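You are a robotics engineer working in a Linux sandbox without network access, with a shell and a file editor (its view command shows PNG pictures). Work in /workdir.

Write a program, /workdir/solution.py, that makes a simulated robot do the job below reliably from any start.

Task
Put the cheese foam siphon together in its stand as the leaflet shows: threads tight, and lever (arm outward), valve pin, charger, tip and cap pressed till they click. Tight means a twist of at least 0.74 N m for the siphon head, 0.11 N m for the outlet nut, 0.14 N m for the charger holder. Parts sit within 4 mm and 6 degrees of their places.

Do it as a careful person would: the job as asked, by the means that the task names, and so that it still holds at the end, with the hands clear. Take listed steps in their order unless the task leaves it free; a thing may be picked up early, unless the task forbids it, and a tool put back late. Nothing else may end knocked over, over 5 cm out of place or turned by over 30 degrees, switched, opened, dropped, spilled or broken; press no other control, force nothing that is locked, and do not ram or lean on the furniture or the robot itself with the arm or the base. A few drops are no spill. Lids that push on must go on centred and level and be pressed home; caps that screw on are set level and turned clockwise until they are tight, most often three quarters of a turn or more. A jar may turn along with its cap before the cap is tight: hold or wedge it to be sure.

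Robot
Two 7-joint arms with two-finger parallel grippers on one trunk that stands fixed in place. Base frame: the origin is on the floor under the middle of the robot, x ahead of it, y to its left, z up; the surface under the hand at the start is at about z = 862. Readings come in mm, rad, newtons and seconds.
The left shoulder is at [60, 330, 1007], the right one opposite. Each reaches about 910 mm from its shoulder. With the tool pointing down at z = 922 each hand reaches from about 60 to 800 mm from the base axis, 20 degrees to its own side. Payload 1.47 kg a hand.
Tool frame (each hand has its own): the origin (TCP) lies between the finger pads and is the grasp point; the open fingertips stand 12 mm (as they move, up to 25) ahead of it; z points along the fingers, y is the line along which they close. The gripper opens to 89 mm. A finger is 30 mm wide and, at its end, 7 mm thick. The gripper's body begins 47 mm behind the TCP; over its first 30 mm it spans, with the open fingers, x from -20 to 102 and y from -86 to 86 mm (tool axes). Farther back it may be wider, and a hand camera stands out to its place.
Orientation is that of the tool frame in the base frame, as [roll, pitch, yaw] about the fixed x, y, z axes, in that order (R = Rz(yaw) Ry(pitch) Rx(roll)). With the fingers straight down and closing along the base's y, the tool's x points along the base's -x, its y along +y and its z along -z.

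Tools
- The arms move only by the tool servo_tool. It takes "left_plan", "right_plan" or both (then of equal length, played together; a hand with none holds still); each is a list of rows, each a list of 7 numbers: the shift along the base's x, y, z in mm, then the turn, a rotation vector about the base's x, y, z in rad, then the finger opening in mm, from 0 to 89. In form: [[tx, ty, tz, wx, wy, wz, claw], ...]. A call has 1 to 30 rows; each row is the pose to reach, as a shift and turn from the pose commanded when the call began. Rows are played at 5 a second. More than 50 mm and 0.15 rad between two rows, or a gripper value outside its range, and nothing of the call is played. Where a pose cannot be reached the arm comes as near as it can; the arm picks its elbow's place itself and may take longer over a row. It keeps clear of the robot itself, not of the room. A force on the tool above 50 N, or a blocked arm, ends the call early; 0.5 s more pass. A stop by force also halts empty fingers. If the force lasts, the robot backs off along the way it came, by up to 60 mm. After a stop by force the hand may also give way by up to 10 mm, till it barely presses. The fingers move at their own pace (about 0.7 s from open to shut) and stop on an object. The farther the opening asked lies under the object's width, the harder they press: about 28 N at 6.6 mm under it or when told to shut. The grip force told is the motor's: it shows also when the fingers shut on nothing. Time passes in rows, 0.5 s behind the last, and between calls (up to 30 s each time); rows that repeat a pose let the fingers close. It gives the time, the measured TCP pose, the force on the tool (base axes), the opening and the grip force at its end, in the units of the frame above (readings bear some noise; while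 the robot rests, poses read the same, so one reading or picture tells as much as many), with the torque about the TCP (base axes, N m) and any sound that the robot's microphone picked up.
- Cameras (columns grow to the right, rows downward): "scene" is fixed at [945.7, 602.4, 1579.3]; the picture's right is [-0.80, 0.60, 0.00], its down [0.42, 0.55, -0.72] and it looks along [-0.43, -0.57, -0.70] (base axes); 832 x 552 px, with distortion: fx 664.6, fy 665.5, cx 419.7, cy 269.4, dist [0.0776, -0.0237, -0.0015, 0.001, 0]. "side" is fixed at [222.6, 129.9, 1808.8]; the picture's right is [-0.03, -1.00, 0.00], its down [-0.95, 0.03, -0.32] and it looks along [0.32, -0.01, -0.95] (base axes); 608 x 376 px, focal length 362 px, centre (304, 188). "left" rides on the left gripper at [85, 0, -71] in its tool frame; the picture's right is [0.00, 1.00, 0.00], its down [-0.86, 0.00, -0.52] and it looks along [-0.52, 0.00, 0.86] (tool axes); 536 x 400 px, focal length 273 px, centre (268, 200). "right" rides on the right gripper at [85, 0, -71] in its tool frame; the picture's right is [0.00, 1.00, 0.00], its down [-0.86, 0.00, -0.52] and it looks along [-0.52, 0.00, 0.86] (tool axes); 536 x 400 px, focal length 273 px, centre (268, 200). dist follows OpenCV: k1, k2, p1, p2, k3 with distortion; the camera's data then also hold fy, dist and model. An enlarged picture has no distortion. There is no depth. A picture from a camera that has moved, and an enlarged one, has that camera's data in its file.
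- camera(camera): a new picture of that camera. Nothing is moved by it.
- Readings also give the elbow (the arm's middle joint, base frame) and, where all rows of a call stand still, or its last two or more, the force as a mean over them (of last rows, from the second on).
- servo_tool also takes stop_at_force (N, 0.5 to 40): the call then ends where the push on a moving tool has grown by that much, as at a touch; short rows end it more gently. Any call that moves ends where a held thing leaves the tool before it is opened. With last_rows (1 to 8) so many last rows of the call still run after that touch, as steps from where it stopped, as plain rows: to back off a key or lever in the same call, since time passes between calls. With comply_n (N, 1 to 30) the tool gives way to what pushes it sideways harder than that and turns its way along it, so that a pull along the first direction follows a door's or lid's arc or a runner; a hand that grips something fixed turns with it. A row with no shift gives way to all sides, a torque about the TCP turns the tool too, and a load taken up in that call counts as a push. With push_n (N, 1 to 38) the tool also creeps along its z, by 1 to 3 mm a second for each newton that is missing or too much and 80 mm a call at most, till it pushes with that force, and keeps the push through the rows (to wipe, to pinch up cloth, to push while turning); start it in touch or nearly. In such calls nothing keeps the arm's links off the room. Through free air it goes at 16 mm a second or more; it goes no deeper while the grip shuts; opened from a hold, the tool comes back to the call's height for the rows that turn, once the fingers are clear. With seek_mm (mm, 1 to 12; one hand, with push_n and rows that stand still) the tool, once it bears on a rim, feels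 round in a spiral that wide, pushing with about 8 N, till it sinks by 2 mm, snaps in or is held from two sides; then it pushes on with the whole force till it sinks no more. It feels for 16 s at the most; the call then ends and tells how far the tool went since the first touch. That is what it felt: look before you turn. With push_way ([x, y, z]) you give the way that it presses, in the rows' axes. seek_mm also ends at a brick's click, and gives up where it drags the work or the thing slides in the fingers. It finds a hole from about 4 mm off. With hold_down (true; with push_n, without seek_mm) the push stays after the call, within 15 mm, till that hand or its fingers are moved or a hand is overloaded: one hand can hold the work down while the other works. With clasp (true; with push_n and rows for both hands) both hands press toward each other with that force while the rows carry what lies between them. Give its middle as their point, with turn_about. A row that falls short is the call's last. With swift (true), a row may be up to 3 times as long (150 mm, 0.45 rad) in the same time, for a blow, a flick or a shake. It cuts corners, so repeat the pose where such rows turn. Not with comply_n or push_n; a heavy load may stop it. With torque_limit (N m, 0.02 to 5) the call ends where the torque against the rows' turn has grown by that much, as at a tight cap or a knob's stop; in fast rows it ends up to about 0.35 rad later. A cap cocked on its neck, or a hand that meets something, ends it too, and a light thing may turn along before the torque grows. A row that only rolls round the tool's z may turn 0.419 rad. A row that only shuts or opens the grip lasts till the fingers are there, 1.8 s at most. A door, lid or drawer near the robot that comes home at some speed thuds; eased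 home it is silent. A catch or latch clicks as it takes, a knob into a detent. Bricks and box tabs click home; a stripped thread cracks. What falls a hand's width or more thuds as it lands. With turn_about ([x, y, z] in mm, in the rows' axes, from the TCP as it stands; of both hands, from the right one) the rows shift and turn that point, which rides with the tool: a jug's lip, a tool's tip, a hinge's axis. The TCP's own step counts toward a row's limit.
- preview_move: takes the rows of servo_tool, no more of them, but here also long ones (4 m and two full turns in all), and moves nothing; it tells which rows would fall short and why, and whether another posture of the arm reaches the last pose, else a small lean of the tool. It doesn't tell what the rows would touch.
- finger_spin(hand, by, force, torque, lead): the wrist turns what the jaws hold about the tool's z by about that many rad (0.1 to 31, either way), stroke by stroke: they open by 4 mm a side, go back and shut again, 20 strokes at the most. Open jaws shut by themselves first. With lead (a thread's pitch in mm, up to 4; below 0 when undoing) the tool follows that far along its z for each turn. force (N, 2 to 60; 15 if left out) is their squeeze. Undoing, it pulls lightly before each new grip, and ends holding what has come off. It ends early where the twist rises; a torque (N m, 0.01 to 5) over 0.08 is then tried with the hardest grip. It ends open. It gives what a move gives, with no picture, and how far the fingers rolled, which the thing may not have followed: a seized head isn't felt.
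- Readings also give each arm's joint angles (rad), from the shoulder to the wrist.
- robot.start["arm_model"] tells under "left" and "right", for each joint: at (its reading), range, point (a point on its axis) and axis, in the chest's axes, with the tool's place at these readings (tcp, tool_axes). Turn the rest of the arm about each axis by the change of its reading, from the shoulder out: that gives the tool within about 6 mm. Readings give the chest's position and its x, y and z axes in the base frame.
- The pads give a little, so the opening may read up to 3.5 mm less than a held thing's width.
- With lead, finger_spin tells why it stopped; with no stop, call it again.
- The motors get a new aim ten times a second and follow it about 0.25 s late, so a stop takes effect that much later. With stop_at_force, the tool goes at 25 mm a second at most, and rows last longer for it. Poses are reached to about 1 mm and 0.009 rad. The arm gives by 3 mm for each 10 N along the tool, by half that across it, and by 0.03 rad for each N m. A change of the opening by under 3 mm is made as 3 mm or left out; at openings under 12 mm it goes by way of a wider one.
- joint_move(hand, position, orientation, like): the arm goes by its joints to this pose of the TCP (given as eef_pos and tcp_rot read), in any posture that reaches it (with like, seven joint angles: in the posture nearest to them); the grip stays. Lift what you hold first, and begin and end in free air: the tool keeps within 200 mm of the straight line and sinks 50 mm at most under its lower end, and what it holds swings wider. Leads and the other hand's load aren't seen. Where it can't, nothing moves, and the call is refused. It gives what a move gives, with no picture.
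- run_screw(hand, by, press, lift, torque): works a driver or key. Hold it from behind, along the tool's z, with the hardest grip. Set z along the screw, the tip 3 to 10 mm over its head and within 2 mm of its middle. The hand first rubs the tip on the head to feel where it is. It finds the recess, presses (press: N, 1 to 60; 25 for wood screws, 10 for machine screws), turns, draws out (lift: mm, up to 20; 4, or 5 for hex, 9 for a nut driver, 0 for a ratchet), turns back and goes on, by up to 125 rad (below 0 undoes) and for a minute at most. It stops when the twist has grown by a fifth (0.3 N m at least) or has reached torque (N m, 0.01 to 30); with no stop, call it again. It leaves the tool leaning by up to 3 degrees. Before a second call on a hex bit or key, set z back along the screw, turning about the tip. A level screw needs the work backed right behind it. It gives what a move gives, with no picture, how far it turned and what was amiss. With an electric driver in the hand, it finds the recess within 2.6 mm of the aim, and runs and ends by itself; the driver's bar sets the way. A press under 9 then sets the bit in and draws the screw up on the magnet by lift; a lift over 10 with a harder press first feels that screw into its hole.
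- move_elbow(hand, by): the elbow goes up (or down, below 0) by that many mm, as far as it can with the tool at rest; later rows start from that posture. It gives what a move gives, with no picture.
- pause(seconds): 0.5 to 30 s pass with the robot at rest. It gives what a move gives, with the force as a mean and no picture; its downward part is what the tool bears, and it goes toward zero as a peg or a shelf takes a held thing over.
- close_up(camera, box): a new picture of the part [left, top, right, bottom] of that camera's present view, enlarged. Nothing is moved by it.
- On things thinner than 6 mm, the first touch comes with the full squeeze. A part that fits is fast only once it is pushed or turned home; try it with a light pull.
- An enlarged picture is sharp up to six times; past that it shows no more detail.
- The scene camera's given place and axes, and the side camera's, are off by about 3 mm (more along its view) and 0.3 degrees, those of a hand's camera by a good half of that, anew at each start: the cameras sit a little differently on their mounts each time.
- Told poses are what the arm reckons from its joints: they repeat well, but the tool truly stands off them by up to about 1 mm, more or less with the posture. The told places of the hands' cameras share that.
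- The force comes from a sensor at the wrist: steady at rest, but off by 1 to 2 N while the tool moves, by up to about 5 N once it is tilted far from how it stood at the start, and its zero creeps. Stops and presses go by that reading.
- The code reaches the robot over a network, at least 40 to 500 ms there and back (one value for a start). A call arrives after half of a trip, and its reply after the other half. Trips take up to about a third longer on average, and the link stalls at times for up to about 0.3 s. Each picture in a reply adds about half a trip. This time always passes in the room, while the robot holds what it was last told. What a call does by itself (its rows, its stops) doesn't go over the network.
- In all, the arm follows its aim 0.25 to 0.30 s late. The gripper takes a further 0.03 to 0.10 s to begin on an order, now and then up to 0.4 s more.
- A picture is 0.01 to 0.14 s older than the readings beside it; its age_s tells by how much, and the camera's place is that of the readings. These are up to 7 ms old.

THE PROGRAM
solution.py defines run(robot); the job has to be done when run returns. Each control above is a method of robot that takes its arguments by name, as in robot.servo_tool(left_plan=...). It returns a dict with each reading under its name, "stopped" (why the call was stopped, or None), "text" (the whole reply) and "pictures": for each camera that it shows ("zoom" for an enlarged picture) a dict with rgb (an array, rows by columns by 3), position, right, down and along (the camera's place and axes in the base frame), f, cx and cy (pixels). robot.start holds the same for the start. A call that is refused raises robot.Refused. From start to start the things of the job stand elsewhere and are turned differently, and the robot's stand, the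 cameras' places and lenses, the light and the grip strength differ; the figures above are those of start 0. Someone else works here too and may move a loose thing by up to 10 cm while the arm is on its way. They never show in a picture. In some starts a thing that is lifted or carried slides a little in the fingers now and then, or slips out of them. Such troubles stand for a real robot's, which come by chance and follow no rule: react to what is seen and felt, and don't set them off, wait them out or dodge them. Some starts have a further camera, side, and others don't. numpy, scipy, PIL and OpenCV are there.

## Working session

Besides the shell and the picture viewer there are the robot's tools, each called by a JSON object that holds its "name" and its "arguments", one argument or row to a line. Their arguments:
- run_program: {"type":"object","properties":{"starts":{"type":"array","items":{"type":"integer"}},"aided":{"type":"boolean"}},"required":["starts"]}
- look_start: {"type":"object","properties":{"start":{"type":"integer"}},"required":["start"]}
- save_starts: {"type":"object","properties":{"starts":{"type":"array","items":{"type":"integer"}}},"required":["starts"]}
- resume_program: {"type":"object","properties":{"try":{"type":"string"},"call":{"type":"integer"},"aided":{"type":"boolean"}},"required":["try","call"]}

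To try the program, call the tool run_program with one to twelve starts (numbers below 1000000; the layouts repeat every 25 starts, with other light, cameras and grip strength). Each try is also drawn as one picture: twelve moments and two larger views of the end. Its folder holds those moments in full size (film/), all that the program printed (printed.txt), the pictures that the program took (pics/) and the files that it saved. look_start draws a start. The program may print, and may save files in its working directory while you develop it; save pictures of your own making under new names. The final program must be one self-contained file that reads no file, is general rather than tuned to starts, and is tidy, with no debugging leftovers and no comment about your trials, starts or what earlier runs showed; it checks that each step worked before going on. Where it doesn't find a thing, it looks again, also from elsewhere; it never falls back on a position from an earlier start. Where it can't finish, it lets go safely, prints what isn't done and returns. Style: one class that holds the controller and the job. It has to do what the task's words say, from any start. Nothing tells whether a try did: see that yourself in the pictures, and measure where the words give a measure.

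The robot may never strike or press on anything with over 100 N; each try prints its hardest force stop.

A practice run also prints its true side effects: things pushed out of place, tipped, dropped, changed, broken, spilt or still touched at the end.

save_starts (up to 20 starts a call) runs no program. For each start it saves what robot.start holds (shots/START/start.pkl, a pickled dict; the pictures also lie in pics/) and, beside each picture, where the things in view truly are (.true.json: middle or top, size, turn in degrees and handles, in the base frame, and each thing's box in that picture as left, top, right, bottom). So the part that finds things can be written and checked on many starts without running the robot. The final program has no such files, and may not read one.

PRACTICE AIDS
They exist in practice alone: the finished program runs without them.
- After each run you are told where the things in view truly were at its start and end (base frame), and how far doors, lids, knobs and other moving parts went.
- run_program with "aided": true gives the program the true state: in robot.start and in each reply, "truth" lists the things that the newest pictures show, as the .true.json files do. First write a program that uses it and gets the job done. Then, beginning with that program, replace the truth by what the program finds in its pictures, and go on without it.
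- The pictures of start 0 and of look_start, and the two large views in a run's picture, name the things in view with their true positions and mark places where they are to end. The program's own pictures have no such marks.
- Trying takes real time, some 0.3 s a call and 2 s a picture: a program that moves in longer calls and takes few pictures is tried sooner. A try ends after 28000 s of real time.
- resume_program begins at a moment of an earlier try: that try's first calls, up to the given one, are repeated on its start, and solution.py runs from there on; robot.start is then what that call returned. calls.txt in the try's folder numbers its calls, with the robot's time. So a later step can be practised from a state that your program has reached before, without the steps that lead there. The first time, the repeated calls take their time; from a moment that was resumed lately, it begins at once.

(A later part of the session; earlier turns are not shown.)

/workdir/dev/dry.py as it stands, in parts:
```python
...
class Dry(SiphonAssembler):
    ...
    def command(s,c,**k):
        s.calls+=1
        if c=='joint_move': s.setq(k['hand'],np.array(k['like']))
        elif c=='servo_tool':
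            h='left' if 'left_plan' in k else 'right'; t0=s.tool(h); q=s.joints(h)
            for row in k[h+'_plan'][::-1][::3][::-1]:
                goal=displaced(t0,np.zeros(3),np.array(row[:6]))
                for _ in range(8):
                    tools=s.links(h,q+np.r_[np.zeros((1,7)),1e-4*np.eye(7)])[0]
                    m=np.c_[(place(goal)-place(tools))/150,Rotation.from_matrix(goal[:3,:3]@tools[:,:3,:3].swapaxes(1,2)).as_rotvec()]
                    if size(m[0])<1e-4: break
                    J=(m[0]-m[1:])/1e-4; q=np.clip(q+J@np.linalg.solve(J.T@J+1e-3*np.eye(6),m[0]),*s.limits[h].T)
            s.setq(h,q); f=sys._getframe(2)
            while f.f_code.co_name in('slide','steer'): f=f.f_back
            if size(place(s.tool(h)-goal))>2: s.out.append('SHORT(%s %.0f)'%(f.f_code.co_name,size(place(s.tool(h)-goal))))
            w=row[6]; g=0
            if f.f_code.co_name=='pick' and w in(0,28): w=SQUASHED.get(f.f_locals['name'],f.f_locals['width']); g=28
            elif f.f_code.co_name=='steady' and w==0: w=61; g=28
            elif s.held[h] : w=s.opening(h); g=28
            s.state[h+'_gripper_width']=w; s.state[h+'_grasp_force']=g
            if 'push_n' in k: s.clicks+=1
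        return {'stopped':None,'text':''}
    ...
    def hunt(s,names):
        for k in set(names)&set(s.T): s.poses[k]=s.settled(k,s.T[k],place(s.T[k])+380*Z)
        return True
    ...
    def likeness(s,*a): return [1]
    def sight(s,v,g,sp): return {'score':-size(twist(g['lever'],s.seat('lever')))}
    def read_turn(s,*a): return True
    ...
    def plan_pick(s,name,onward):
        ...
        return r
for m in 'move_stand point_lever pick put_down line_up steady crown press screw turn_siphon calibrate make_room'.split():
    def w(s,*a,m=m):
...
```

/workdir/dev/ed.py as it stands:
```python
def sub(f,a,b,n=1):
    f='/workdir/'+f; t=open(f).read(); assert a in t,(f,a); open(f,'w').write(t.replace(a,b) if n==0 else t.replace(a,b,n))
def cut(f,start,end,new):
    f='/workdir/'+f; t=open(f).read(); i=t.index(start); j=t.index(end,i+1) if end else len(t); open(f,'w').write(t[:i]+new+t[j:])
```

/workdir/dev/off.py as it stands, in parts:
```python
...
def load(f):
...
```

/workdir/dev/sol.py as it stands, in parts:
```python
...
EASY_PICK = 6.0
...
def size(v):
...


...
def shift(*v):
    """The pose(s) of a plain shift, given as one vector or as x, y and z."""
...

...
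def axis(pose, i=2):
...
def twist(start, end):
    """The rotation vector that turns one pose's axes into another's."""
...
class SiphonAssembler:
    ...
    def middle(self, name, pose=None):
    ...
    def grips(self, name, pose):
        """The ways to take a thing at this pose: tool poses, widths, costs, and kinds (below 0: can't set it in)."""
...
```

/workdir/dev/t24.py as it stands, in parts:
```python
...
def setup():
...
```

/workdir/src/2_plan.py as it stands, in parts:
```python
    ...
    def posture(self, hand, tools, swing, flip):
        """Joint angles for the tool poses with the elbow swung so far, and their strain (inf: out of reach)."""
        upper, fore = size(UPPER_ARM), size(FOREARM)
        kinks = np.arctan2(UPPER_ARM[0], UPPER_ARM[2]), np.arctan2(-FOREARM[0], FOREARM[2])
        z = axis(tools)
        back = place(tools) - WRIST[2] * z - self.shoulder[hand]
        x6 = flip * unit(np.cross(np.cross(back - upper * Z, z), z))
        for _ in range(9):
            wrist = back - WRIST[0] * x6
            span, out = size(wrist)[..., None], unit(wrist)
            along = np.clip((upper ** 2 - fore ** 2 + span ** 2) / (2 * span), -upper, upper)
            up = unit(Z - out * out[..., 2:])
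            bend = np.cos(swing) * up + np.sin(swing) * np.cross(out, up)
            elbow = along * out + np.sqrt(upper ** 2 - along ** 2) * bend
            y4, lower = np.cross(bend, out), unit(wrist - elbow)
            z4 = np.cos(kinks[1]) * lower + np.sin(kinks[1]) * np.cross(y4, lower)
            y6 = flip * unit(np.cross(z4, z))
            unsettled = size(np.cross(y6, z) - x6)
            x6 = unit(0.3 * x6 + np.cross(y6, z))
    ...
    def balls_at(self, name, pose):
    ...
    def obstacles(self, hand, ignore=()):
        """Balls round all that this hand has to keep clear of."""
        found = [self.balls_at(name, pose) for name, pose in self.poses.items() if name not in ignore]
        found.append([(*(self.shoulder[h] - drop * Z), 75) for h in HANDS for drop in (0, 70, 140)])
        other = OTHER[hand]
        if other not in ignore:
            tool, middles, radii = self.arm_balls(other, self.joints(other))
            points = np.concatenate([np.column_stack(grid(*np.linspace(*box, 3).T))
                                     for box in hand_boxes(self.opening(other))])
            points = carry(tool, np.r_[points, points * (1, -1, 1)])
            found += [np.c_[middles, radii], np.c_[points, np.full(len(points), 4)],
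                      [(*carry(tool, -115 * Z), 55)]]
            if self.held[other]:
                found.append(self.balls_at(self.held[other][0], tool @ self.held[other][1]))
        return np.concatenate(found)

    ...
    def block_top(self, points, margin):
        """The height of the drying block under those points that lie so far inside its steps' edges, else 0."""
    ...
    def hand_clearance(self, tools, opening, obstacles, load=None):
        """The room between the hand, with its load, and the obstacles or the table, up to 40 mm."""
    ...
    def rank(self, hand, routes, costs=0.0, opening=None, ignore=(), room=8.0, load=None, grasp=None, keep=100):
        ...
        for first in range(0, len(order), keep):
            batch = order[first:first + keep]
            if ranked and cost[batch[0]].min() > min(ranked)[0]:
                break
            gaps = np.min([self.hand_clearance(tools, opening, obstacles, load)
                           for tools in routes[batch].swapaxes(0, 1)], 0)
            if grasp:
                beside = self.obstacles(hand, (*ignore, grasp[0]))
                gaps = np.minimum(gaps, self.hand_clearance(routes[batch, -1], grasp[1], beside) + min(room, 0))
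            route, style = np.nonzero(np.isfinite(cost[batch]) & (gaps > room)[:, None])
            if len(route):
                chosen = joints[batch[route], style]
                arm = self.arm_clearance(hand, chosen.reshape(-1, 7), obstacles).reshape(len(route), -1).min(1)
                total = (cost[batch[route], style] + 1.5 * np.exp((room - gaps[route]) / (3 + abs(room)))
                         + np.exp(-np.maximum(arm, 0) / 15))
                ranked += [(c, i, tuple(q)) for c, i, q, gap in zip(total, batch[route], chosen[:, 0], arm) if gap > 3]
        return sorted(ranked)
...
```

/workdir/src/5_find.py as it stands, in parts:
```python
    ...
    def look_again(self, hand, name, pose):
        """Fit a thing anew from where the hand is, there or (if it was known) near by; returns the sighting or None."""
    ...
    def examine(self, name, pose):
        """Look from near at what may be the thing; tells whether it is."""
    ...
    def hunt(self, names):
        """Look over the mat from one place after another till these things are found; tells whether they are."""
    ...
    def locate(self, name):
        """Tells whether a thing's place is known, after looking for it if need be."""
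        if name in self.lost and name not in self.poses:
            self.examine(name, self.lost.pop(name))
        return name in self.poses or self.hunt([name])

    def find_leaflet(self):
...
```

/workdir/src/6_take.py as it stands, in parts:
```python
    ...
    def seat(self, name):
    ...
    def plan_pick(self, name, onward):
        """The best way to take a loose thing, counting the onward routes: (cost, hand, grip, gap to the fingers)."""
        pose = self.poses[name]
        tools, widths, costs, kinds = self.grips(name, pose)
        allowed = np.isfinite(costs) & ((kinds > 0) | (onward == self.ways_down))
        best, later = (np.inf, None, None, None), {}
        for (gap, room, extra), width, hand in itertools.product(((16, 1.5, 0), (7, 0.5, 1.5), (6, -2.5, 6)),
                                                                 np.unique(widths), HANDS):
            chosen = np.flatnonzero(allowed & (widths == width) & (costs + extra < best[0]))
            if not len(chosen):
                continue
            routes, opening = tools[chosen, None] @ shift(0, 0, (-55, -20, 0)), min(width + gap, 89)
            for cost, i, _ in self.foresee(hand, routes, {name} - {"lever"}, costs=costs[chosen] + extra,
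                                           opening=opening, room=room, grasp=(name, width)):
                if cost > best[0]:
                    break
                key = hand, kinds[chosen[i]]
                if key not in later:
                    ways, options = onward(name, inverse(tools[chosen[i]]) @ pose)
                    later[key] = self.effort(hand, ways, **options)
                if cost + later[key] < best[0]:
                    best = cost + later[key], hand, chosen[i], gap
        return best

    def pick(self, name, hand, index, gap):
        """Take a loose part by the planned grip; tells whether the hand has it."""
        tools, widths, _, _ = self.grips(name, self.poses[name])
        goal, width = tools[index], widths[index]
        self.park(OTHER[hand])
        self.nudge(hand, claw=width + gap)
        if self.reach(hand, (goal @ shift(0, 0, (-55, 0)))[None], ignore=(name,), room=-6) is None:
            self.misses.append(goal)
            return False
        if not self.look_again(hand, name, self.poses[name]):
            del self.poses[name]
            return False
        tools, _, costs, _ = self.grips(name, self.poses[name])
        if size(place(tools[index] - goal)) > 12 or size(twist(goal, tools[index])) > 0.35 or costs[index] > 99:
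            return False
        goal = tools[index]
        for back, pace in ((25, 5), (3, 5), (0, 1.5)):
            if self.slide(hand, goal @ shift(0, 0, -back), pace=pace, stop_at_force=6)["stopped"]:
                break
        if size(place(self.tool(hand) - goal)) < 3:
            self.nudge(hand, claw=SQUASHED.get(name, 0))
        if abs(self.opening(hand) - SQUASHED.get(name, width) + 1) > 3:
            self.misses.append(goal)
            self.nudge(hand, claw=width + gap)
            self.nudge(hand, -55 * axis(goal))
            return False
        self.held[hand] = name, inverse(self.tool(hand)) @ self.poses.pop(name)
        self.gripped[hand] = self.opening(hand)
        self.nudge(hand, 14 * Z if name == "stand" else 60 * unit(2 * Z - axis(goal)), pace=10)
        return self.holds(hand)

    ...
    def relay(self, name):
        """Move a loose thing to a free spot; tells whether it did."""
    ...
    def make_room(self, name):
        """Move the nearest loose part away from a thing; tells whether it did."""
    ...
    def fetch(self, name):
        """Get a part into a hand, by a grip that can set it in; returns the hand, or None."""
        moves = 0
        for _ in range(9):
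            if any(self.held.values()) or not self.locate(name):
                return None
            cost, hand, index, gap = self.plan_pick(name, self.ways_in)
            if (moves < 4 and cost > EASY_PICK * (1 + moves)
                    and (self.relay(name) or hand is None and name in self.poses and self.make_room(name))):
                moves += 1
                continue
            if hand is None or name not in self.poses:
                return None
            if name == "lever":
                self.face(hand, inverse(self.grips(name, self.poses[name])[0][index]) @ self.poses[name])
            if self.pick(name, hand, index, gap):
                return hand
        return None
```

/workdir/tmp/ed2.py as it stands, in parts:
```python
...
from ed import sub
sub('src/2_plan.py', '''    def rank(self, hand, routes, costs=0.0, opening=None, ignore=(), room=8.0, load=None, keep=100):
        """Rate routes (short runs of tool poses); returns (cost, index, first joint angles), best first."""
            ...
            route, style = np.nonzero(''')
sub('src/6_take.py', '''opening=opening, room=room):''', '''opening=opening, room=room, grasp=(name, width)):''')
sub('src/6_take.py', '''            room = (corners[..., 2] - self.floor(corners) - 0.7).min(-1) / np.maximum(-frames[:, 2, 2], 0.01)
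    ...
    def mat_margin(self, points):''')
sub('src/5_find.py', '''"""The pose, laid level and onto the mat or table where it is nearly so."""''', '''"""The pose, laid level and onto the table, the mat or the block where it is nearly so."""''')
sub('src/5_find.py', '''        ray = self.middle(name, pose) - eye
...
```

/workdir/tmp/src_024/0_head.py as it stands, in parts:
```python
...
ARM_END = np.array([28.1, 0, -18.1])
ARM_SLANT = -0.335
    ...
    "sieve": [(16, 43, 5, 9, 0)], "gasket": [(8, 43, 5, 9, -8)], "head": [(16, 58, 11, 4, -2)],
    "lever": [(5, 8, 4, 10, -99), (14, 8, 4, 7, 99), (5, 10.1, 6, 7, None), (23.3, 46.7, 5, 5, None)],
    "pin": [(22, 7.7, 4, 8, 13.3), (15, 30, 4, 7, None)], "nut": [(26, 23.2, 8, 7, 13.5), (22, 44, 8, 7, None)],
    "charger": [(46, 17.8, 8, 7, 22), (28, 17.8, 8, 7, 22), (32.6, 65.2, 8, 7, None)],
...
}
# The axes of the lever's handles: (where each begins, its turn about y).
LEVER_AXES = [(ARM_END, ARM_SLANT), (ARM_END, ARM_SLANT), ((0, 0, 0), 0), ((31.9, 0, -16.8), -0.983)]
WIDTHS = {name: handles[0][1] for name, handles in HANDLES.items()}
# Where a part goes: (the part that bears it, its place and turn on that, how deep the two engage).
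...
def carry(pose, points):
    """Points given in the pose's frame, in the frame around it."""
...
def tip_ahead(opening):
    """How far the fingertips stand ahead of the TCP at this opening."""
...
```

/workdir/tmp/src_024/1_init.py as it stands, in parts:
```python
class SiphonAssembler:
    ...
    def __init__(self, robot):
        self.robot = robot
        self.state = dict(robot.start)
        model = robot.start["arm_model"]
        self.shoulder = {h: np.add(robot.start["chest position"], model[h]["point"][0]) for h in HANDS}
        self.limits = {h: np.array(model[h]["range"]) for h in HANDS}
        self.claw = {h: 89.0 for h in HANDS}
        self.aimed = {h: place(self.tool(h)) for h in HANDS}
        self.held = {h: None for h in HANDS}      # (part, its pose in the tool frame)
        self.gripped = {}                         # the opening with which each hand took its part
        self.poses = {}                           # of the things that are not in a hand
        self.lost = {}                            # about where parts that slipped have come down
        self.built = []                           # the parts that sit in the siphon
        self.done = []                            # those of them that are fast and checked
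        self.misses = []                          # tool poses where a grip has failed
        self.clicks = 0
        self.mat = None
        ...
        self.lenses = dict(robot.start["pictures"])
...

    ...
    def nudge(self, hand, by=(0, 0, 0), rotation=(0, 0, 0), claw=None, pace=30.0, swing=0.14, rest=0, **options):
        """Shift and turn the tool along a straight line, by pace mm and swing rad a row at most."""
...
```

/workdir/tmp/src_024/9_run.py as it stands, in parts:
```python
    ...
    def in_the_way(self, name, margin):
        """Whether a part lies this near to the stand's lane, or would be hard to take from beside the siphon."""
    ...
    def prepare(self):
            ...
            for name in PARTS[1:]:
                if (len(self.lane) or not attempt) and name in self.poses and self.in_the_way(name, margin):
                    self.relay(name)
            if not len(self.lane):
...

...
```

View /workdir/tmp/m.jpg

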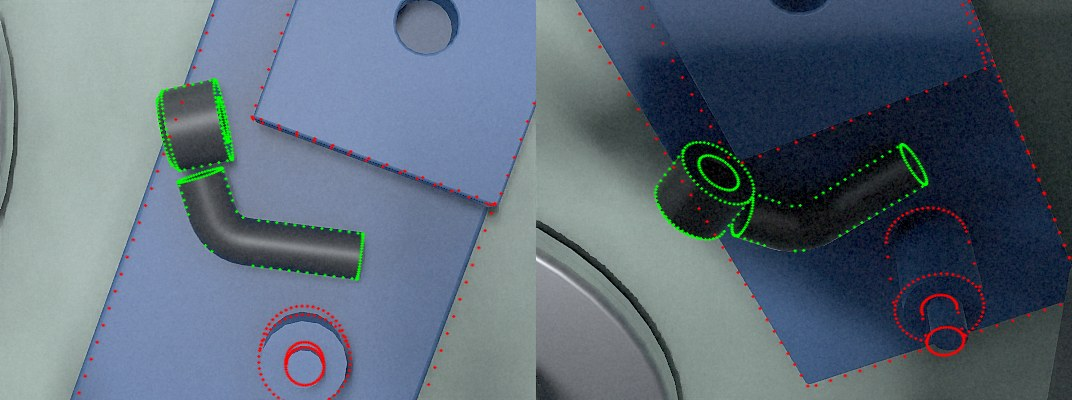

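```bash
cd /workdir && cat > dev/t24b.py <<'EOF'
from t24 import *
s,T=setup(); L=s.poses['lever']=pickle.load(open('/workdir/tmp/poses24.pkl','rb'))['lever']
s.poses['block']=shift(-.7,.3,-.5)@s.poses['block']
tools,widths,costs,kinds=s.grips('lever',L); k=abs(kinds)-1
blk=s.balls_at('block',s.poses['block']); allo=s.obstacles('right',('lever','left','block'))
def hc(t,w,o): return np.concatenate([s.hand_clearance(c,w,o) for c in np.array_split(t,1+len(t)//100)])
for h in range(4):
    c=np.flatnonzero((k//120==h)&np.isfinite(costs))
    print('handle',h,len(c))
    if not len(c): continue
    w=widths[c[0]]; a=hc(tools[c],w,blk); b=hc(tools[c],w+6,blk); b4=hc(tools[c],w+3,blk); o=hc(tools[c],w+6,allo)
    for i in np.argsort(-np.minimum(a,b))[:7]:
        j=c[i]; print('  pitch',(k[j]%120//5-11)*15,'side',k[j]%5-2,'cost %.1f closed %.1f open3 %.1f open6 %.1f others %.1f'%(costs[j],a[i],b4[i],b[i],o[i]),axis(tools[j]).round(2),kinds[j]>0)
EOF
cd dev && python3 t24b.py
```

```text
handle 0 28
  pitch 90 side 2 cost 3.8 closed -0.1 open3 -1.6 open6 -3.1 others 12.4 [-0.11 -0.14 -0.98] False
  pitch -90 side -2 cost 3.8 closed -0.1 open3 -1.6 open6 -3.1 others -14.1 [-0.11 -0.14 -0.98] False
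  pitch 90 side 0 cost 3.5 closed -1.6 open3 -1.9 open6 -3.1 others 12.4 [-0.11 -0.14 -0.98] False
  pitch -90 side 0 cost 3.5 closed -1.6 open3 -1.9 open6 -3.1 others -21.8 [-0.11 -0.14 -0.98] False
  pitch 90 side 2 cost 2.5 closed -0.3 open3 -1.8 open6 -3.3 others 13.9 [-0.  0. -1.] False
  pitch 90 side 2 cost 1.4 closed -0.3 open3 -1.8 open6 -3.3 others 12.5 [-0.  0. -1.] False
  pitch -90 side -2 cost 2.5 closed -0.3 open3 -1.8 open6 -3.3 others -14.1 [-0.  0. -1.] False
handle 1 24
  pitch 90 side 1 cost 2.7 closed -1.6 open3 -1.9 open6 -3.1 others 12.4 [-0.11 -0.14 -0.98] False
  pitch -90 side -1 cost 2.7 closed -1.6 open3 -1.9 open6 -3.1 others -21.8 [-0.11 -0.14 -0.98] False
  pitch 45 side 2 cost 5.3 closed -2.3 open3 -3.1 open6 -3.3 others -37.2 [ 0.56 -0.43 -0.71] False
  pitch 45 side 2 cost 4.0 closed -2.3 open3 -3.8 open6 -4.0 others -37.2 [ 0.56 -0.43 -0.71] False
  pitch 120 side -2 cost 5.5 closed -2.3 open3 -3.8 open6 -4.1 others 13.4 [-0.4   0.31 -0.87] False
  pitch -120 side 2 cost 5.5 closed -2.3 open3 -3.8 open6 -4.1 others 10.6 [-0.4   0.31 -0.87] False
  pitch 135 side -2 cost 5.1 closed -4.8 open3 -4.9 open6 -5.3 others 2.2 [-0.56  0.43 -0.71] False
handle 2 60
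  pitch 105 side -1 cost 6.0 closed 1.3 open3 1.2 open6 1.1 others -41.3 [ 0.38 -0.4  -0.84] False
  pitch -105 side 1 cost 6.0 closed 1.3 open3 1.2 open6 1.1 others -41.3 [ 0.38 -0.4  -0.84] False
  pitch 90 side 0 cost 5.4 closed -0.4 open3 -0.5 open6 -0.6 others -39.4 [ 0.32 -0.11 -0.94] False
  pitch -90 side 0 cost 5.4 closed -0.4 open3 -0.5 open6 -0.6 others -39.4 [ 0.32 -0.11 -0.94] False
  pitch 105 side 0 cost 5.0 closed -0.9 open3 -1.0 open6 -1.2 others -39.3 [ 0.23 -0.35 -0.91] False
  pitch -105 side 0 cost 5.0 closed -0.9 open3 -1.0 open6 -1.2 others -39.3 [ 0.23 -0.35 -0.91] False
  pitch 60 side 1 cost 5.2 closed -1.1 open3 -1.2 open6 -1.2 others -9.7 [ 0.44  0.38 -0.81] False
handle 3 74
  pitch 75 side 2 cost 5.9 closed 1.8 open3 2.8 open6 3.9 others -28.5 [ 0.29 -0.09 -0.95] False
  pitch -75 side -2 cost 5.9 closed 1.8 open3 2.8 open6 3.9 others -28.5 [ 0.29 -0.09 -0.95] False
  pitch 75 side 2 cost 4.6 closed 0.7 open3 1.9 open6 2.8 others -28.5 [ 0.29 -0.09 -0.95] False
  pitch -75 side -2 cost 4.6 closed 0.7 open3 1.9 open6 2.8 others -28.5 [ 0.29 -0.09 -0.95] False
  pitch -60 side -2 cost 5.0 closed 0.7 open3 0.7 open6 0.7 others -31.2 [ 0.52 -0.01 -0.85] False
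  pitch -60 side -2 cost 6.3 closed 0.7 open3 0.7 open6 0.7 others -32.1 [ 0.52 -0.01 -0.85] False
  pitch 60 side 2 cost 5.0 closed 0.7 open3 0.7 open6 0.7 others -31.2 [ 0.52 -0.01 -0.85] False
```

```bash
cd /workdir && cat > tmp/ed3.py <<'EOF'
import sys
sys.path.insert(0, 'dev')
from ed import sub
sub('src/5_find.py', '''        return name in self.poses or self.hunt([name])
''', '''        if name not in self.poses and not self.hunt([name]):
            return False
        if self.at_block(name):
            for thing in ("block", name):
                self.examine(thing, self.poses[thing])
        return True

    def at_block(self, name):
        """Whether a part lies on the drying block or so near that a finger hardly fits between."""
        return name != "stand" and self.block_top(self.balls_at(name, self.poses[name])[:, :3], -20).any()
''')
sub('src/6_take.py', '''        if not self.look_again(hand, name, self.poses[name]):
            del self.poses[name]
            return False
''', '''        shaded = any(size(self.middle(name) - spot) < 5 for spot in self.unclear)
        if not self.look_again(hand, name, self.poses[name]) and not shaded:
            self.unclear.append(self.middle(name))
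            self.lost[name] = self.poses.pop(name)
            return False
''')
sub('src/1_init.py', '''        self.lost = {}                            # about where parts that slipped have come down
''', '''        self.lost = {}                            # where to look first for parts that slipped or weren't seen
        self.unclear = []                         # spots where a part didn't show in the hand's own shade
''')
sub('src/6_take.py', '''            self.nudge(hand, -55 * axis(goal))
            return False
''', '''            self.nudge(hand, -55 * axis(goal))
            self.lost[name] = self.poses.pop(name)
            return False
''')
EOF
python3 tmp/ed3.py; cp tmp/dry.txt tmp/dry_old.txt; time dev/dryall 24 14 19 17 2 15 21 18 6 8; grep -n "self.pick(\|self.relay(" src/*.py
```

```text
Broken off: KeyError('lever')
Not fitted: bottle, sieve, gasket, head, lever, pin, nut, charger, holder, tip, cap
14 FAIL-calibrate FAIL-calibrate [475. -26.] .calls 47 52s
Broken off: KeyError('lever')
Not fitted: bottle, sieve, gasket, head, lever, pin, nut, charger, holder, tip, cap
24 FAIL-calibrate FAIL-calibrate ~lev r9.5/3075 .calls 49 55s
Broken off: KeyError('lever')
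Not fitted: bottle, sieve, gasket, head, lever, pin, nut, charger, holder, tip, cap
19 FAIL-calibrate FAIL-calibrate .calls 32 54s
Broken off: KeyError('lever')
Not fitted: bottle, sieve, gasket, head, lever, pin, nut, charger, holder, tip, cap
17 FAIL-calibrate FAIL-calibrate ~hol l1.9/-90 ~tip l2.1/-90 ~cap r2.4/0 [445. -75.] .calls 88 58s
Broken off: KeyError('lever')
Not fitted: bottle, sieve, gasket, head, lever, pin, nut, charger, holder, tip, cap
2 FAIL-calibrate FAIL-calibrate [518. -85.] .calls 46 38s
Broken off: KeyError('lever')
Not fitted: bottle, sieve, gasket, head, lever, pin, nut, charger, holder, tip, cap
15 FAIL-calibrate FAIL-calibrate ~gas r1.3/0 ~nut r2.0/-90 [504.  70.] .calls 74 76s
Broken off: KeyError('lever')
Not fitted: bottle, sieve, gasket, head, lever, pin, nut, charger, holder, tip, cap
21 FAIL-calibrate FAIL-calibrate [486. -33.] .calls 47 53s
Broken off: KeyError('lever')
Not fitted: bottle, sieve, gasket, head, lever, pin, nut, charger, holder, tip, cap
18 FAIL-calibrate FAIL-calibrate ~cap r1.4/0 [468.  12.] .calls 61 54s
Broken off: KeyError('lever')
Not fitted: bottle, sieve, gasket, head, lever, pin, nut, charger, holder, tip, cap
6 FAIL-calibrate FAIL-calibrate .calls 32 54s
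Broken off: KeyError('lever')
Not fitted: bottle, sieve, gasket, head, lever, pin, nut, charger, holder, tip, cap
8 FAIL-calibrate FAIL-calibrate ~cap r1.6/0 [504.  60.] .calls 61 55s
src/6_take.py:218:            if self.pick(name, hand, index, gap) and self.put_down(hand):
src/6_take.py:226:        return any(self.relay(other) for other in sorted(gaps, key=gaps.get)
src/6_take.py:237:                    and (self.relay(name) or hand is None and name in self.poses and self.make_room(name))):
src/6_take.py:244:            if self.pick(name, hand, index, gap):
src/9_run.py:39:        if self.pick("stand", hand, index, 16):
src/9_run.py:64:                    self.relay(name)
real	4m59.754s
user	8m45.499s
sys	0m22.626s
```

```bash
cd /workdir && cat > tmp/ed4.py <<'EOF'
import sys
sys.path.insert(0, 'dev')
from ed import sub
sub('src/5_find.py', '''        if name in self.lost and name not in self.poses:
            self.examine(name, self.lost.pop(name))
''', '''        if name in self.lost and name not in self.poses:
            self.examine(name, self.lost[name])
        self.lost.pop(name, None)
''')
sub('src/2_plan.py', '''        found = [self.balls_at(name, pose) for name, pose in self.poses.items() if name not in ignore]
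''', '''        found = [self.balls_at(name, pose) for name, pose in {**self.lost, **self.poses}.items() if name not in ignore]
''')
sub('src/6_take.py', '''        for _ in range(9):
            if any(self.held.values()) or not self.locate(name):
                return None
''', '''        for _ in range(12):
            if any(self.held.values()) or not self.locate(name):
                return None
''')
sub('src/6_take.py', '''            if (moves < 4 and cost > EASY_PICK * (1 + moves)
                    and (self.relay(name) or hand is None and name in self.poses and self.make_room(name))):
                moves += 1
                continue
            if hand is None or name not in self.poses:
                return None
''', '''            if moves < 4 and cost > EASY_PICK * (1 + moves):
                if not self.relay(name) and hand is None and self.locate(name):
                    self.make_room(name)
                moves += 1
                continue
            if hand is None:
                return None
''')
sub('dev/dry.py', "def sight(s,v,g,sp): return {'score':-size(twist(g['lever'],s.seat('lever')))}", "def sight(s,v,g,sp): return {'score':-size(twist(g['lever'],s.seat('lever'))) if 'lever' in g else 1}")
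sub('dev/dry.py', " calibrate make_room", " make_room")
EOF
python3 tmp/ed4.py; time dev/dryall 24 14 19 17 2 15
```

```text
Not fitted: lever, pin, nut, charger, holder, tip, cap
24 ....| lev -inf/0! ~lev -inf/0! FAIL-make_room | lev -inf/0! ~lev -inf/0! FAIL-make_room | lev -inf/0! ~lev -inf/0! FAIL-make_room | lev -inf/0! ~lev -inf/0! FAIL-make_room | lev -inf/0! calls 143 66s
Not fitted: lever, pin, nut, charger, holder, tip, cap
14 [475. -26.] ....| lev -inf/0! ~lev r4.8/1895 .FAIL-press FAIL-press FAIL-press FAIL-press FAIL-press FAIL-press calls 262 84s
Not fitted: lever, pin, nut, charger, holder, tip, cap
19 .....FAIL-press FAIL-press FAIL-press FAIL-press FAIL-press FAIL-press calls 245 81s
Not fitted: lever, pin, nut, charger, holder, tip, cap
17 ~hol l1.9/-90 ~tip l2.1/-90 ~cap r2.4/0 [445. -75.] ....| lev -inf/0! ~lev l8.7/30 .FAIL-press FAIL-press FAIL-press FAIL-press FAIL-press FAIL-press calls 309 83s
Not fitted: lever, pin, nut, charger, holder, tip, cap
2 [518. -85.] .....FAIL-press FAIL-press FAIL-press FAIL-press FAIL-press FAIL-press calls 248 60s
Not fitted: lever, pin, nut, charger, holder, tip, cap
15 ~gas r1.3/0 ~nut r2.0/-90 [504.  70.] .....FAIL-press FAIL-press FAIL-press FAIL-press FAIL-press FAIL-press calls 270 95s
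real	4m23.304s
user	7m28.886s
sys	0m14.815s
```

```bash
cd /workdir && cat > tmp/ed5.py <<'EOF'
import sys
sys.path.insert(0, 'dev')
from ed import sub
sub('src/0_head.py', '''    "lever": [(5, 8, 4, 10, -99), (14, 8, 4, 7, 99), (5, 10.1, 6, 7, None), (23.3, 46.7, 5, 5, None)],
''', '''    "lever": [(5, 8, 4, 10, -99), (14, 8, 4, 7, 99), (5, 10.1, 6, 7, None), (23.3, 46.7, 5, 5, None),
              (5, 10.1, 4, 7, None), (5, 10.1, 4, 7, None)],
''')
sub('src/0_head.py', '''# The axes of the lever's handles: (where each begins, its turn about y).
LEVER_AXES = [(ARM_END, ARM_SLANT), (ARM_END, ARM_SLANT), ((0, 0, 0), 0), ((31.9, 0, -16.8), -0.983)]
''', '''# The axes of the lever's handles (arm twice, ring, end to end, the ring's two sides): (foot, turn about y).
LEVER_AXES = [(ARM_END, ARM_SLANT), (ARM_END, ARM_SLANT), ((0, 0, 0), 0), ((31.9, 0, -16.8), -0.983),
              ((0, 6, 0), 0), ((0, -6, 0), 0)]
''')
sub('src/2_plan.py', ''' + min(room, 0))''', ''')''')
sub('src/9_run.py', '''                if (len(self.lane) or not attempt) and name in self.poses and self.in_the_way(name, margin):
''', '''                if ((len(self.lane) or not attempt) and name in self.poses and self.locate(name)
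                        and self.in_the_way(name, margin)):
''')
sub('dev/dry.py', "if 'push_n' in k: s.clicks+=1", "s.clicks+='push_n' in k; s.state[h+'_contact_force']=[0,0,k.get('push_n',0)]")
sub('dev/dry.py', "for k in set(names)&set(s.T):", "for k in [k for k in names if k in s.T]:")
EOF
python3 tmp/ed5.py; dev/mk e7; cat > dev/t24c.py <<'EOF'
from t24 import *
s,T=setup(); L=pickle.load(open('/workdir/tmp/poses24.pkl','rb'))['lever']
s.poses.update(T); s.built=['stand']; rng=np.random.default_rng(1)
for i in range(6):
    s.poses['lever']=shift(*rng.normal(0,.7*(i>0),2),0)@L; s.poses['block']=shift(*rng.normal(0,1.*(i>0),2),-.5)@T['block']
    r=s.plan_pick('lever',s.ways_down)
    if r[1]:
        tools,widths,costs,kinds=s.grips('lever',s.poses['lever']); k=abs(kinds[r[2]])-1
        print(r,'handle',k//120,'pitch',(k%120//5-11)*15,'side',k%5-2,'cost %.1f'%costs[r[2]],axis(tools[r[2]]).round(2),carry(tools[r[2]],tip_ahead(10)*Z).round(1),s.in_the_way('lever',8))
    else: print(r)
EOF
cd dev; python3 t24c.py; cd ..; dev/dryall 24 17
```

```text
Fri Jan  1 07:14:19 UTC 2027
(np.float64(6.4279171456473705), 'left', np.int64(36559), 16) handle 4 pitch -90 side 0 cost 3.4 [ 0.16 -0.06 -0.98] [ 487.2 -126.8  876.6] True
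(np.float64(6.485701363789726), 'left', np.int64(36559), 16) handle 4 pitch -90 side 0 cost 3.4 [ 0.16 -0.06 -0.98] [ 487.8 -126.5  876.6] True
(np.float64(6.446088681209774), 'left', np.int64(36559), 16) handle 4 pitch -90 side 0 cost 3.4 [ 0.16 -0.06 -0.98] [ 487.4 -126.6  876.6] True
(np.float64(6.439620507333533), 'left', np.int64(36559), 16) handle 4 pitch -90 side 0 cost 3.4 [ 0.16 -0.06 -0.98] [ 486.7 -127.   876.6] False
(np.float64(6.465461437728393), 'left', np.int64(36559), 16) handle 4 pitch -90 side 0 cost 3.4 [ 0.16 -0.06 -0.98] [ 487.2 -127.1  876.6] True
(np.float64(6.123748943803582), 'right', np.int64(40465), 16) handle 4 pitch 75 side 0 cost 2.5 [ 0.24  0.19 -0.95] [ 487.8 -126.1  875.1] True
The lever is pressed home, with a click.
The pin is pressed home, with a click.
The charger is pressed home, with a click.
The tip is pressed home, with a click.
The cap is pressed home, with a click.
17 ~hol r1.8/90 ~tip r2.0/-90 ~cap r2.2/0 [445. -75.] ....| lev -inf/0! ~lev l7.2/4895 .......calls 443 105s
The lever is pressed home, with a click.
The pin is pressed home, with a click.
The charger is pressed home, with a click.
The tip is pressed home, with a click.
The cap is pressed home, with a click.
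24 ~lev r6.4/4090 .....| pin -inf/0! ~pin l2.3/-90 ....| tip l3.2/90 .calls 402 111s
```

```bash
cd /workdir && python3 - <<'EOF'
import sys
sys.path.insert(0,'dev')
from ed import sub
sub('src/6_take.py','(6, -2.5, 6)','(6, -2.5, 9)')
EOF
dev/mk e7
```

```text
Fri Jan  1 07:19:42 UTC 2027
```

{"name": "run_program", "arguments": {
  "starts": [24,49,74,64,69,67,65],
  "aided": true
}}

```text
start 24: the program ran to its end; ended at 1420 s after 702 calls; force stops 0; side effects: none; picture: runs/027_start24/film.png
truly, at the start (base frame, mm): siphon stand middle [409.0, -77.0, 881.0], turned -134.0 degrees; siphon bottle middle [620.0, -8.0, 934.0], turned -131.0 degrees; neck sieve middle [738.0, 277.0, 871.0], turned 53.0 degrees; head gasket middle [639.0, 241.0, 867.0], turned -62.0 degrees; siphon head middle [476.0, 42.0, 884.0], turned -75.0 degrees; siphon lever middle [493.0, -141.0, 873.0], turned -129.0 degrees; brass valve pin middle [500.0, -31.0, 866.0], turned -28.0 degrees; outlet nut middle [773.0, 95.0, 873.0], turned -67.0 degrees; gas charger middle [414.0, -218.0, 871.0], turned 114.0 degrees; charger holder middle [530.0, -240.0, 875.0], turned 66.0 degrees; foam tip middle [350.0, -176.0, 871.0], turned -170.0 degrees; tip cap middle [535.0, 82.0, 871.0], turned 109.0 degrees; small drying block middle [526.0, -126.0, 878.0], turned -140.0 degrees
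truly, at the end (base frame, mm): siphon stand middle [409.0, -77.0, 881.0], turned -134.0 degrees; siphon bottle middle [410.0, -78.0, 942.0], turned -157.0 degrees; neck sieve middle [410.0, -78.0, 1010.0], turned -82.0 degrees; head gasket middle [409.0, -77.0, 1018.0], turned 180.0 degrees; siphon head middle [410.0, -78.0, 1025.0], turned 41.0 degrees; siphon lever middle [429.0, -106.0, 1031.0], turned 36.0 degrees; brass valve pin middle [397.0, -89.0, 1050.0], turned 54.0 degrees; outlet nut middle [397.0, -89.0, 1057.0], turned -52.0 degrees; gas charger middle [421.0, -68.0, 1067.0], turned -44.0 degrees; charger holder middle [421.0, -68.0, 1074.0], turned -44.0 degrees; foam tip middle [397.0, -89.0, 1088.0], turned -95.0 degrees; tip cap middle [397.0, -89.0, 1104.0], turned 59.0 degrees
.0] yaw 59.0 tilt 0 [1095.0, 1113.0]
real 2180 s, in calls 1811 s, cpu 193 s, pictures 117, 372 MB

start 49: the program ran to its end; ended at 1219 s after 650 calls; force stops 0; side effects: none; picture: runs/027_start49/film.png
truly, at the start (base frame, mm): siphon stand middle [409.0, -77.0, 881.0], turned -134.0 degrees; siphon bottle middle [620.0, -8.0, 934.0], turned -131.0 degrees; neck sieve middle [738.0, 277.0, 871.0], turned 53.0 degrees; head gasket middle [639.0, 241.0, 867.0], turned -62.0 degrees; siphon head middle [476.0, 42.0, 884.0], turned -75.0 degrees; siphon lever middle [493.0, -141.0, 873.0], turned -129.0 degrees; brass valve pin middle [500.0, -31.0, 866.0], turned -28.0 degrees; outlet nut middle [773.0, 95.0, 873.0], turned -67.0 degrees; gas charger middle [414.0, -218.0, 871.0], turned 114.0 degrees; charger holder middle [530.0, -240.0, 875.0], turned 66.0 degrees; foam tip middle [350.0, -176.0, 871.0], turned -170.0 degrees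; tip cap middle [535.0, 82.0, 871.0], turned 109.0 degrees; small drying block middle [526.0, -126.0, 878.0], turned -140.0 degrees
truly, at the end (base frame, mm): siphon stand middle [410.0, -77.0, 881.0], turned -134.0 degrees; siphon bottle middle [410.0, -78.0, 942.0], turned -108.0 degrees; neck sieve middle [411.0, -78.0, 1010.0], turned -1.0 degrees; head gasket middle [411.0, -78.0, 1018.0], turned -109.0 degrees; siphon head middle [410.0, -78.0, 1025.0], turned 66.0 degrees; siphon lever middle [439.0, -94.0, 1031.0], turned 65.0 degrees; brass valve pin middle [403.0, -93.0, 1050.0], turned 103.0 degrees; outlet nut middle [403.0, -93.0, 1057.0], turned -47.0 degrees; gas charger middle [416.0, -64.0, 1067.0], turned -34.0 degrees; charger holder middle [416.0, -64.0, 1074.0], turned -90.0 degrees; foam tip middle [403.0, -93.0, 1088.0], turned -85.0 degrees; tip cap middle [403.0, -93.0, 1104.0], turned -145.0 degrees
] yaw -145.0 tilt 0 [1095.0, 1113.0]
real 1952 s, in calls 1622 s, cpu 182 s, pictures 112, 361 MB

start 74: the program ran to its end; ended at 1146 s after 703 calls; force stops 0; side effects: none; picture: runs/027_start74/film.png
truly, at the start (base frame, mm): siphon stand middle [409.0, -77.0, 881.0], turned -134.0 degrees; siphon bottle middle [620.0, -8.0, 934.0], turned -131.0 degrees; neck sieve middle [738.0, 277.0, 871.0], turned 53.0 degrees; head gasket middle [639.0, 241.0, 867.0], turned -62.0 degrees; siphon head middle [476.0, 42.0, 884.0], turned -75.0 degrees; siphon lever middle [493.0, -141.0, 873.0], turned -129.0 degrees; brass valve pin middle [500.0, -31.0, 866.0], turned -28.0 degrees; outlet nut middle [773.0, 95.0, 873.0], turned -67.0 degrees; gas charger middle [414.0, -218.0, 871.0], turned 114.0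 degrees; charger holder middle [530.0, -240.0, 875.0], turned 66.0 degrees; foam tip middle [350.0, -176.0, 871.0], turned -170.0 degrees; tip cap middle [535.0, 82.0, 871.0], turned 109.0 degrees; small drying block middle [526.0, -126.0, 878.0], turned -140.0 degrees
truly, at the end (base frame, mm): siphon stand middle [409.0, -77.0, 881.0], turned -134.0 degrees; siphon bottle middle [409.0, -76.0, 942.0], turned -158.0 degrees; neck sieve middle [408.0, -76.0, 1010.0], turned -85.0 degrees; head gasket middle [408.0, -76.0, 1018.0], turned 175.0 degrees; siphon head middle [409.0, -76.0, 1025.0], turned 39.0 degrees; siphon lever middle [428.0, -104.0, 1031.0], turned 40.0 degrees; brass valve pin middle [396.0, -87.0, 1050.0], turned 111.0 degrees; outlet nut middle [396.0, -87.0, 1057.0], turned -46.0 degrees; gas charger middle [421.0, -67.0, 1067.0], turned -48.0 degrees; charger holder middle [421.0, -67.0, 1074.0], turned -44.0 degrees; foam tip middle [396.0, -87.0, 1088.0], turned -98.0 degrees; tip cap middle [396.0, -87.0, 1104.0], turned 176.0 degrees
0] yaw 176.0 tilt 0 [1095.0, 1113.0]
real 1922 s, in calls 1558 s, cpu 187 s, pictures 132, 374 MB

start 64: the program ran to its end; ended at 1250 s after 638 calls; force stops 0; side effects: none; picture: runs/027_start64/film.png
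truly, at the start (base frame, mm): siphon stand middle [575.0, 4.0, 881.0], turned 158.0 degrees; siphon bottle middle [708.0, 97.0, 934.0], turned 14.0 degrees; neck sieve middle [475.0, 110.0, 871.0], turned 63.0 degrees; head gasket middle [685.0, 216.0, 867.0], turned 152.0 degrees; siphon head middle [789.0, 159.0, 884.0], turned 62.0 degrees; siphon lever middle [455.0, -190.0, 870.0], turned 143.0 degrees; brass valve pin middle [540.0, 201.0, 866.0], turned 4.0 degrees; outlet nut middle [378.0, -38.0, 873.0], turned -112.0 degrees; gas charger middle [467.0, -103.0, 871.0], turned 166.0 degrees; charger holder middle [484.0, -300.0, 875.0], turned 36.0 degrees; foam tip middle [385.0, 60.0, 871.0], turned 162.0 degrees; tip cap middle [610.0, -113.0, 871.0], turned -54.0 degrees; small drying block middle [484.0, -208.0, 878.0], turned -134.0 degrees
truly, at the end (base frame, mm): siphon stand middle [480.0, -24.0, 881.0], turned 159.0 degrees; siphon bottle middle [479.0, -25.0, 942.0], turned 56.0 degrees; neck sieve middle [479.0, -24.0, 1010.0], turned 46.0 degrees; head gasket middle [478.0, -25.0, 1018.0], turned 124.0 degrees; siphon head middle [479.0, -25.0, 1025.0], turned -157.0 degrees; siphon lever middle [469.0, 7.0, 1031.0], turned -157.0 degrees; brass valve pin middle [495.0, -18.0, 1050.0], turned 43.0 degrees; outlet nut middle [495.0, -18.0, 1057.0], turned -139.0 degrees; gas charger middle [465.0, -30.0, 1067.0], turned -126.0 degrees; charger holder middle [465.0, -30.0, 1074.0], turned -116.0 degrees; foam tip middle [495.0, -18.0, 1088.0], turned 38.0 degrees; tip cap middle [495.0, -18.0, 1104.0], turned -61.0 degrees; small drying block middle [484.0, -208.0, 878.0], turned -134.0 degrees
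0] yaw -61.0 tilt 0 [1095.0, 1113.0]
real 2135 s, in calls 1632 s, cpu 293 s, pictures 130, 510 MB

start 69: the program ran to its end; ended at 1238 s after 668 calls; force stops 0; side effects: none; picture: runs/027_start69/film.png
truly, at the start (base frame, mm): siphon stand middle [513.0, -29.0, 881.0], turned -137.0 degrees; siphon bottle middle [615.0, -105.0, 934.0], turned -2.0 degrees; neck sieve middle [602.0, 93.0, 871.0], turned 43.0 degrees; head gasket middle [523.0, 146.0, 867.0], turned -81.0 degrees; siphon head middle [671.0, 46.0, 884.0], turned 9.0 degrees; siphon lever middle [370.0, -230.0, 870.0], turned 45.0 degrees; brass valve pin middle [350.0, -143.0, 866.0], turned 93.0 degrees; outlet nut middle [414.0, 87.0, 873.0], turned -37.0 degrees; gas charger middle [559.0, -188.0, 871.0], turned 17.0 degrees; charger holder middle [285.0, -142.0, 875.0], turned -44.0 degrees; foam tip middle [433.0, -83.0, 871.0], turned -25.0 degrees; tip cap middle [374.0, -12.0, 871.0], turned 37.0 degrees; small drying block middle [427.0, -202.0, 878.0], turned -132.0 degrees
truly, at the end (base frame, mm): siphon stand middle [514.0, -29.0, 881.0], turned -137.0 degrees; siphon bottle middle [515.0, -29.0, 942.0], turned 47.0 degrees; neck sieve middle [515.0, -29.0, 1010.0], turned 75.0 degrees; head gasket middle [515.0, -29.0, 1018.0], turned -93.0 degrees; siphon head middle [515.0, -29.0, 1025.0], turned -165.0 degrees; siphon lever middle [509.0, 4.0, 1031.0], turned -167.0 degrees; brass valve pin middle [531.0, -25.0, 1050.0], turned -56.0 degrees; outlet nut middle [531.0, -25.0, 1057.0], turned 3.0 degrees; gas charger middle [500.0, -33.0, 1067.0], turned -171.0 degrees; charger holder middle [500.0, -33.0, 1074.0], turned -156.0 degrees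; foam tip middle [531.0, -25.0, 1088.0], turned 61.0 degrees; tip cap middle [531.0, -25.0, 1104.0], turned -173.0 degrees; small drying block middle [427.0, -203.0, 878.0], turned -131.0 degrees
] yaw -173.0 tilt 0 [1095.0, 1113.0]
real 1965 s, in calls 1659 s, cpu 171 s, pictures 116, 360 MB

start 67: the program ran to its end; ended at 1461 s after 873 calls; force stops 0; side effects: none; picture: runs/027_start67/film.png
truly, at the start (base frame, mm): siphon stand middle [671.0, 95.0, 881.0], turned -130.0 degrees; siphon bottle middle [833.0, 158.0, 934.0], turned 92.0 degrees; neck sieve middle [460.0, 56.0, 871.0], turned 106.0 degrees; head gasket middle [655.0, 297.0, 867.0], turned 99.0 degrees; siphon head middle [770.0, 264.0, 884.0], turned -43.0 degrees; siphon lever middle [816.0, 58.0, 868.0], turned -50.0 degrees; brass valve pin middle [314.0, -59.0, 866.0], turned -18.0 degrees; outlet nut middle [595.0, 220.0, 873.0], turned -60.0 degrees; gas charger middle [501.0, -223.0, 876.0], turned -21.0 degrees; charger holder middle [427.0, -80.0, 875.0], turned -34.0 degrees; foam tip middle [569.0, 58.0, 871.0], turned 55.0 degrees; tip cap middle [634.0, -8.0, 871.0], turned -83.0 degrees; small drying block middle [554.0, -161.0, 878.0], turned -127.0 degrees
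truly, at the end (base frame, mm): siphon stand middle [446.0, -76.0, 881.0], turned -130.0 degrees; siphon bottle middle [445.0, -76.0, 942.0], turned 62.0 degrees; neck sieve middle [445.0, -76.0, 1010.0], turned 92.0 degrees; head gasket middle [446.0, -77.0, 1018.0], turned 54.0 degrees; siphon head middle [445.0, -76.0, 1025.0], turned 86.0 degrees; siphon lever middle [479.0, -81.0, 1031.0], turned 87.0 degrees; brass valve pin middle [444.0, -93.0, 1050.0], turned -95.0 degrees; outlet nut middle [444.0, -93.0, 1057.0], turned -33.0 degrees; gas charger middle [446.0, -61.0, 1067.0], turned 93.0 degrees; charger holder middle [446.0, -62.0, 1074.0], turned 114.0 degrees; foam tip middle [444.0, -93.0, 1088.0], turned -103.0 degrees; tip cap middle [444.0, -93.0, 1104.0], turned -8.0 degrees
.0] yaw -8.0 tilt 0 [1095.0, 1113.0]
real 2339 s, in calls 1930 s, cpu 231 s, pictures 177, 396 MB

start 65: the program ran to its end; ended at 839 s after 549 calls; force stops 0; side effects: siphon head on the floor; picture: runs/027_start65/film.png
truly, at the start (base frame, mm): siphon stand middle [694.0, 209.0, 881.0], turned 2.0 degrees; siphon bottle middle [813.0, 92.0, 934.0], turned -77.0 degrees; neck sieve middle [539.0, -39.0, 871.0], turned 59.0 degrees; head gasket middle [551.0, 84.0, 867.0], turned -136.0 degrees; siphon head middle [632.0, 17.0, 884.0], turned -77.0 degrees; siphon lever middle [282.0, -63.0, 874.0], turned -70.0 degrees; brass valve pin middle [376.0, -21.0, 866.0], turned 86.0 degrees; outlet nut middle [509.0, 33.0, 873.0], turned 155.0 degrees; gas charger middle [332.0, -71.0, 871.0], turned -99.0 degrees; charger holder middle [466.0, -72.0, 875.0], turned -46.0 degrees; foam tip middle [387.0, -121.0, 871.0], turned 127.0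 degrees; tip cap middle [755.0, -7.0, 871.0], turned -167.0 degrees; small drying block middle [476.0, -193.0, 878.0], turned -135.0 degrees
truly, at the end (base frame, mm): siphon stand middle [509.0, 76.0, 881.0], turned 2.0 degrees; siphon bottle middle [509.0, 77.0, 942.0], turned -122.0 degrees; neck sieve middle [509.0, 77.0, 1010.0], turned 79.0 degrees; head gasket middle [509.0, 78.0, 1018.0], turned -172.0 degrees; siphon head middle [181.0, 216.0, 29.0], turned -142.0 degrees; siphon lever middle [282.0, -63.0, 874.0], turned -70.0 degrees; brass valve pin middle [376.0, -21.0, 866.0], turned 86.0 degrees; outlet nut middle [379.0, 24.0, 873.0], turned 150.0 degrees; gas charger middle [332.0, -71.0, 871.0], turned -99.0 degrees; charger holder middle [466.0, -72.0, 875.0], turned -46.0 degrees; foam tip middle [387.0, -121.0, 871.0], turned 127.0 degrees; tip cap middle [755.0, -7.0, 871.0], turned -167.0 degrees; small drying block middle [476.0, -193.0, 878.0], turned -135.0 degrees
1.0] yaw -167.0 tilt 0 [862.0, 880.0]
real 1435 s, in calls 749 s, cpu 474 s, pictures 281, 530 MB
```

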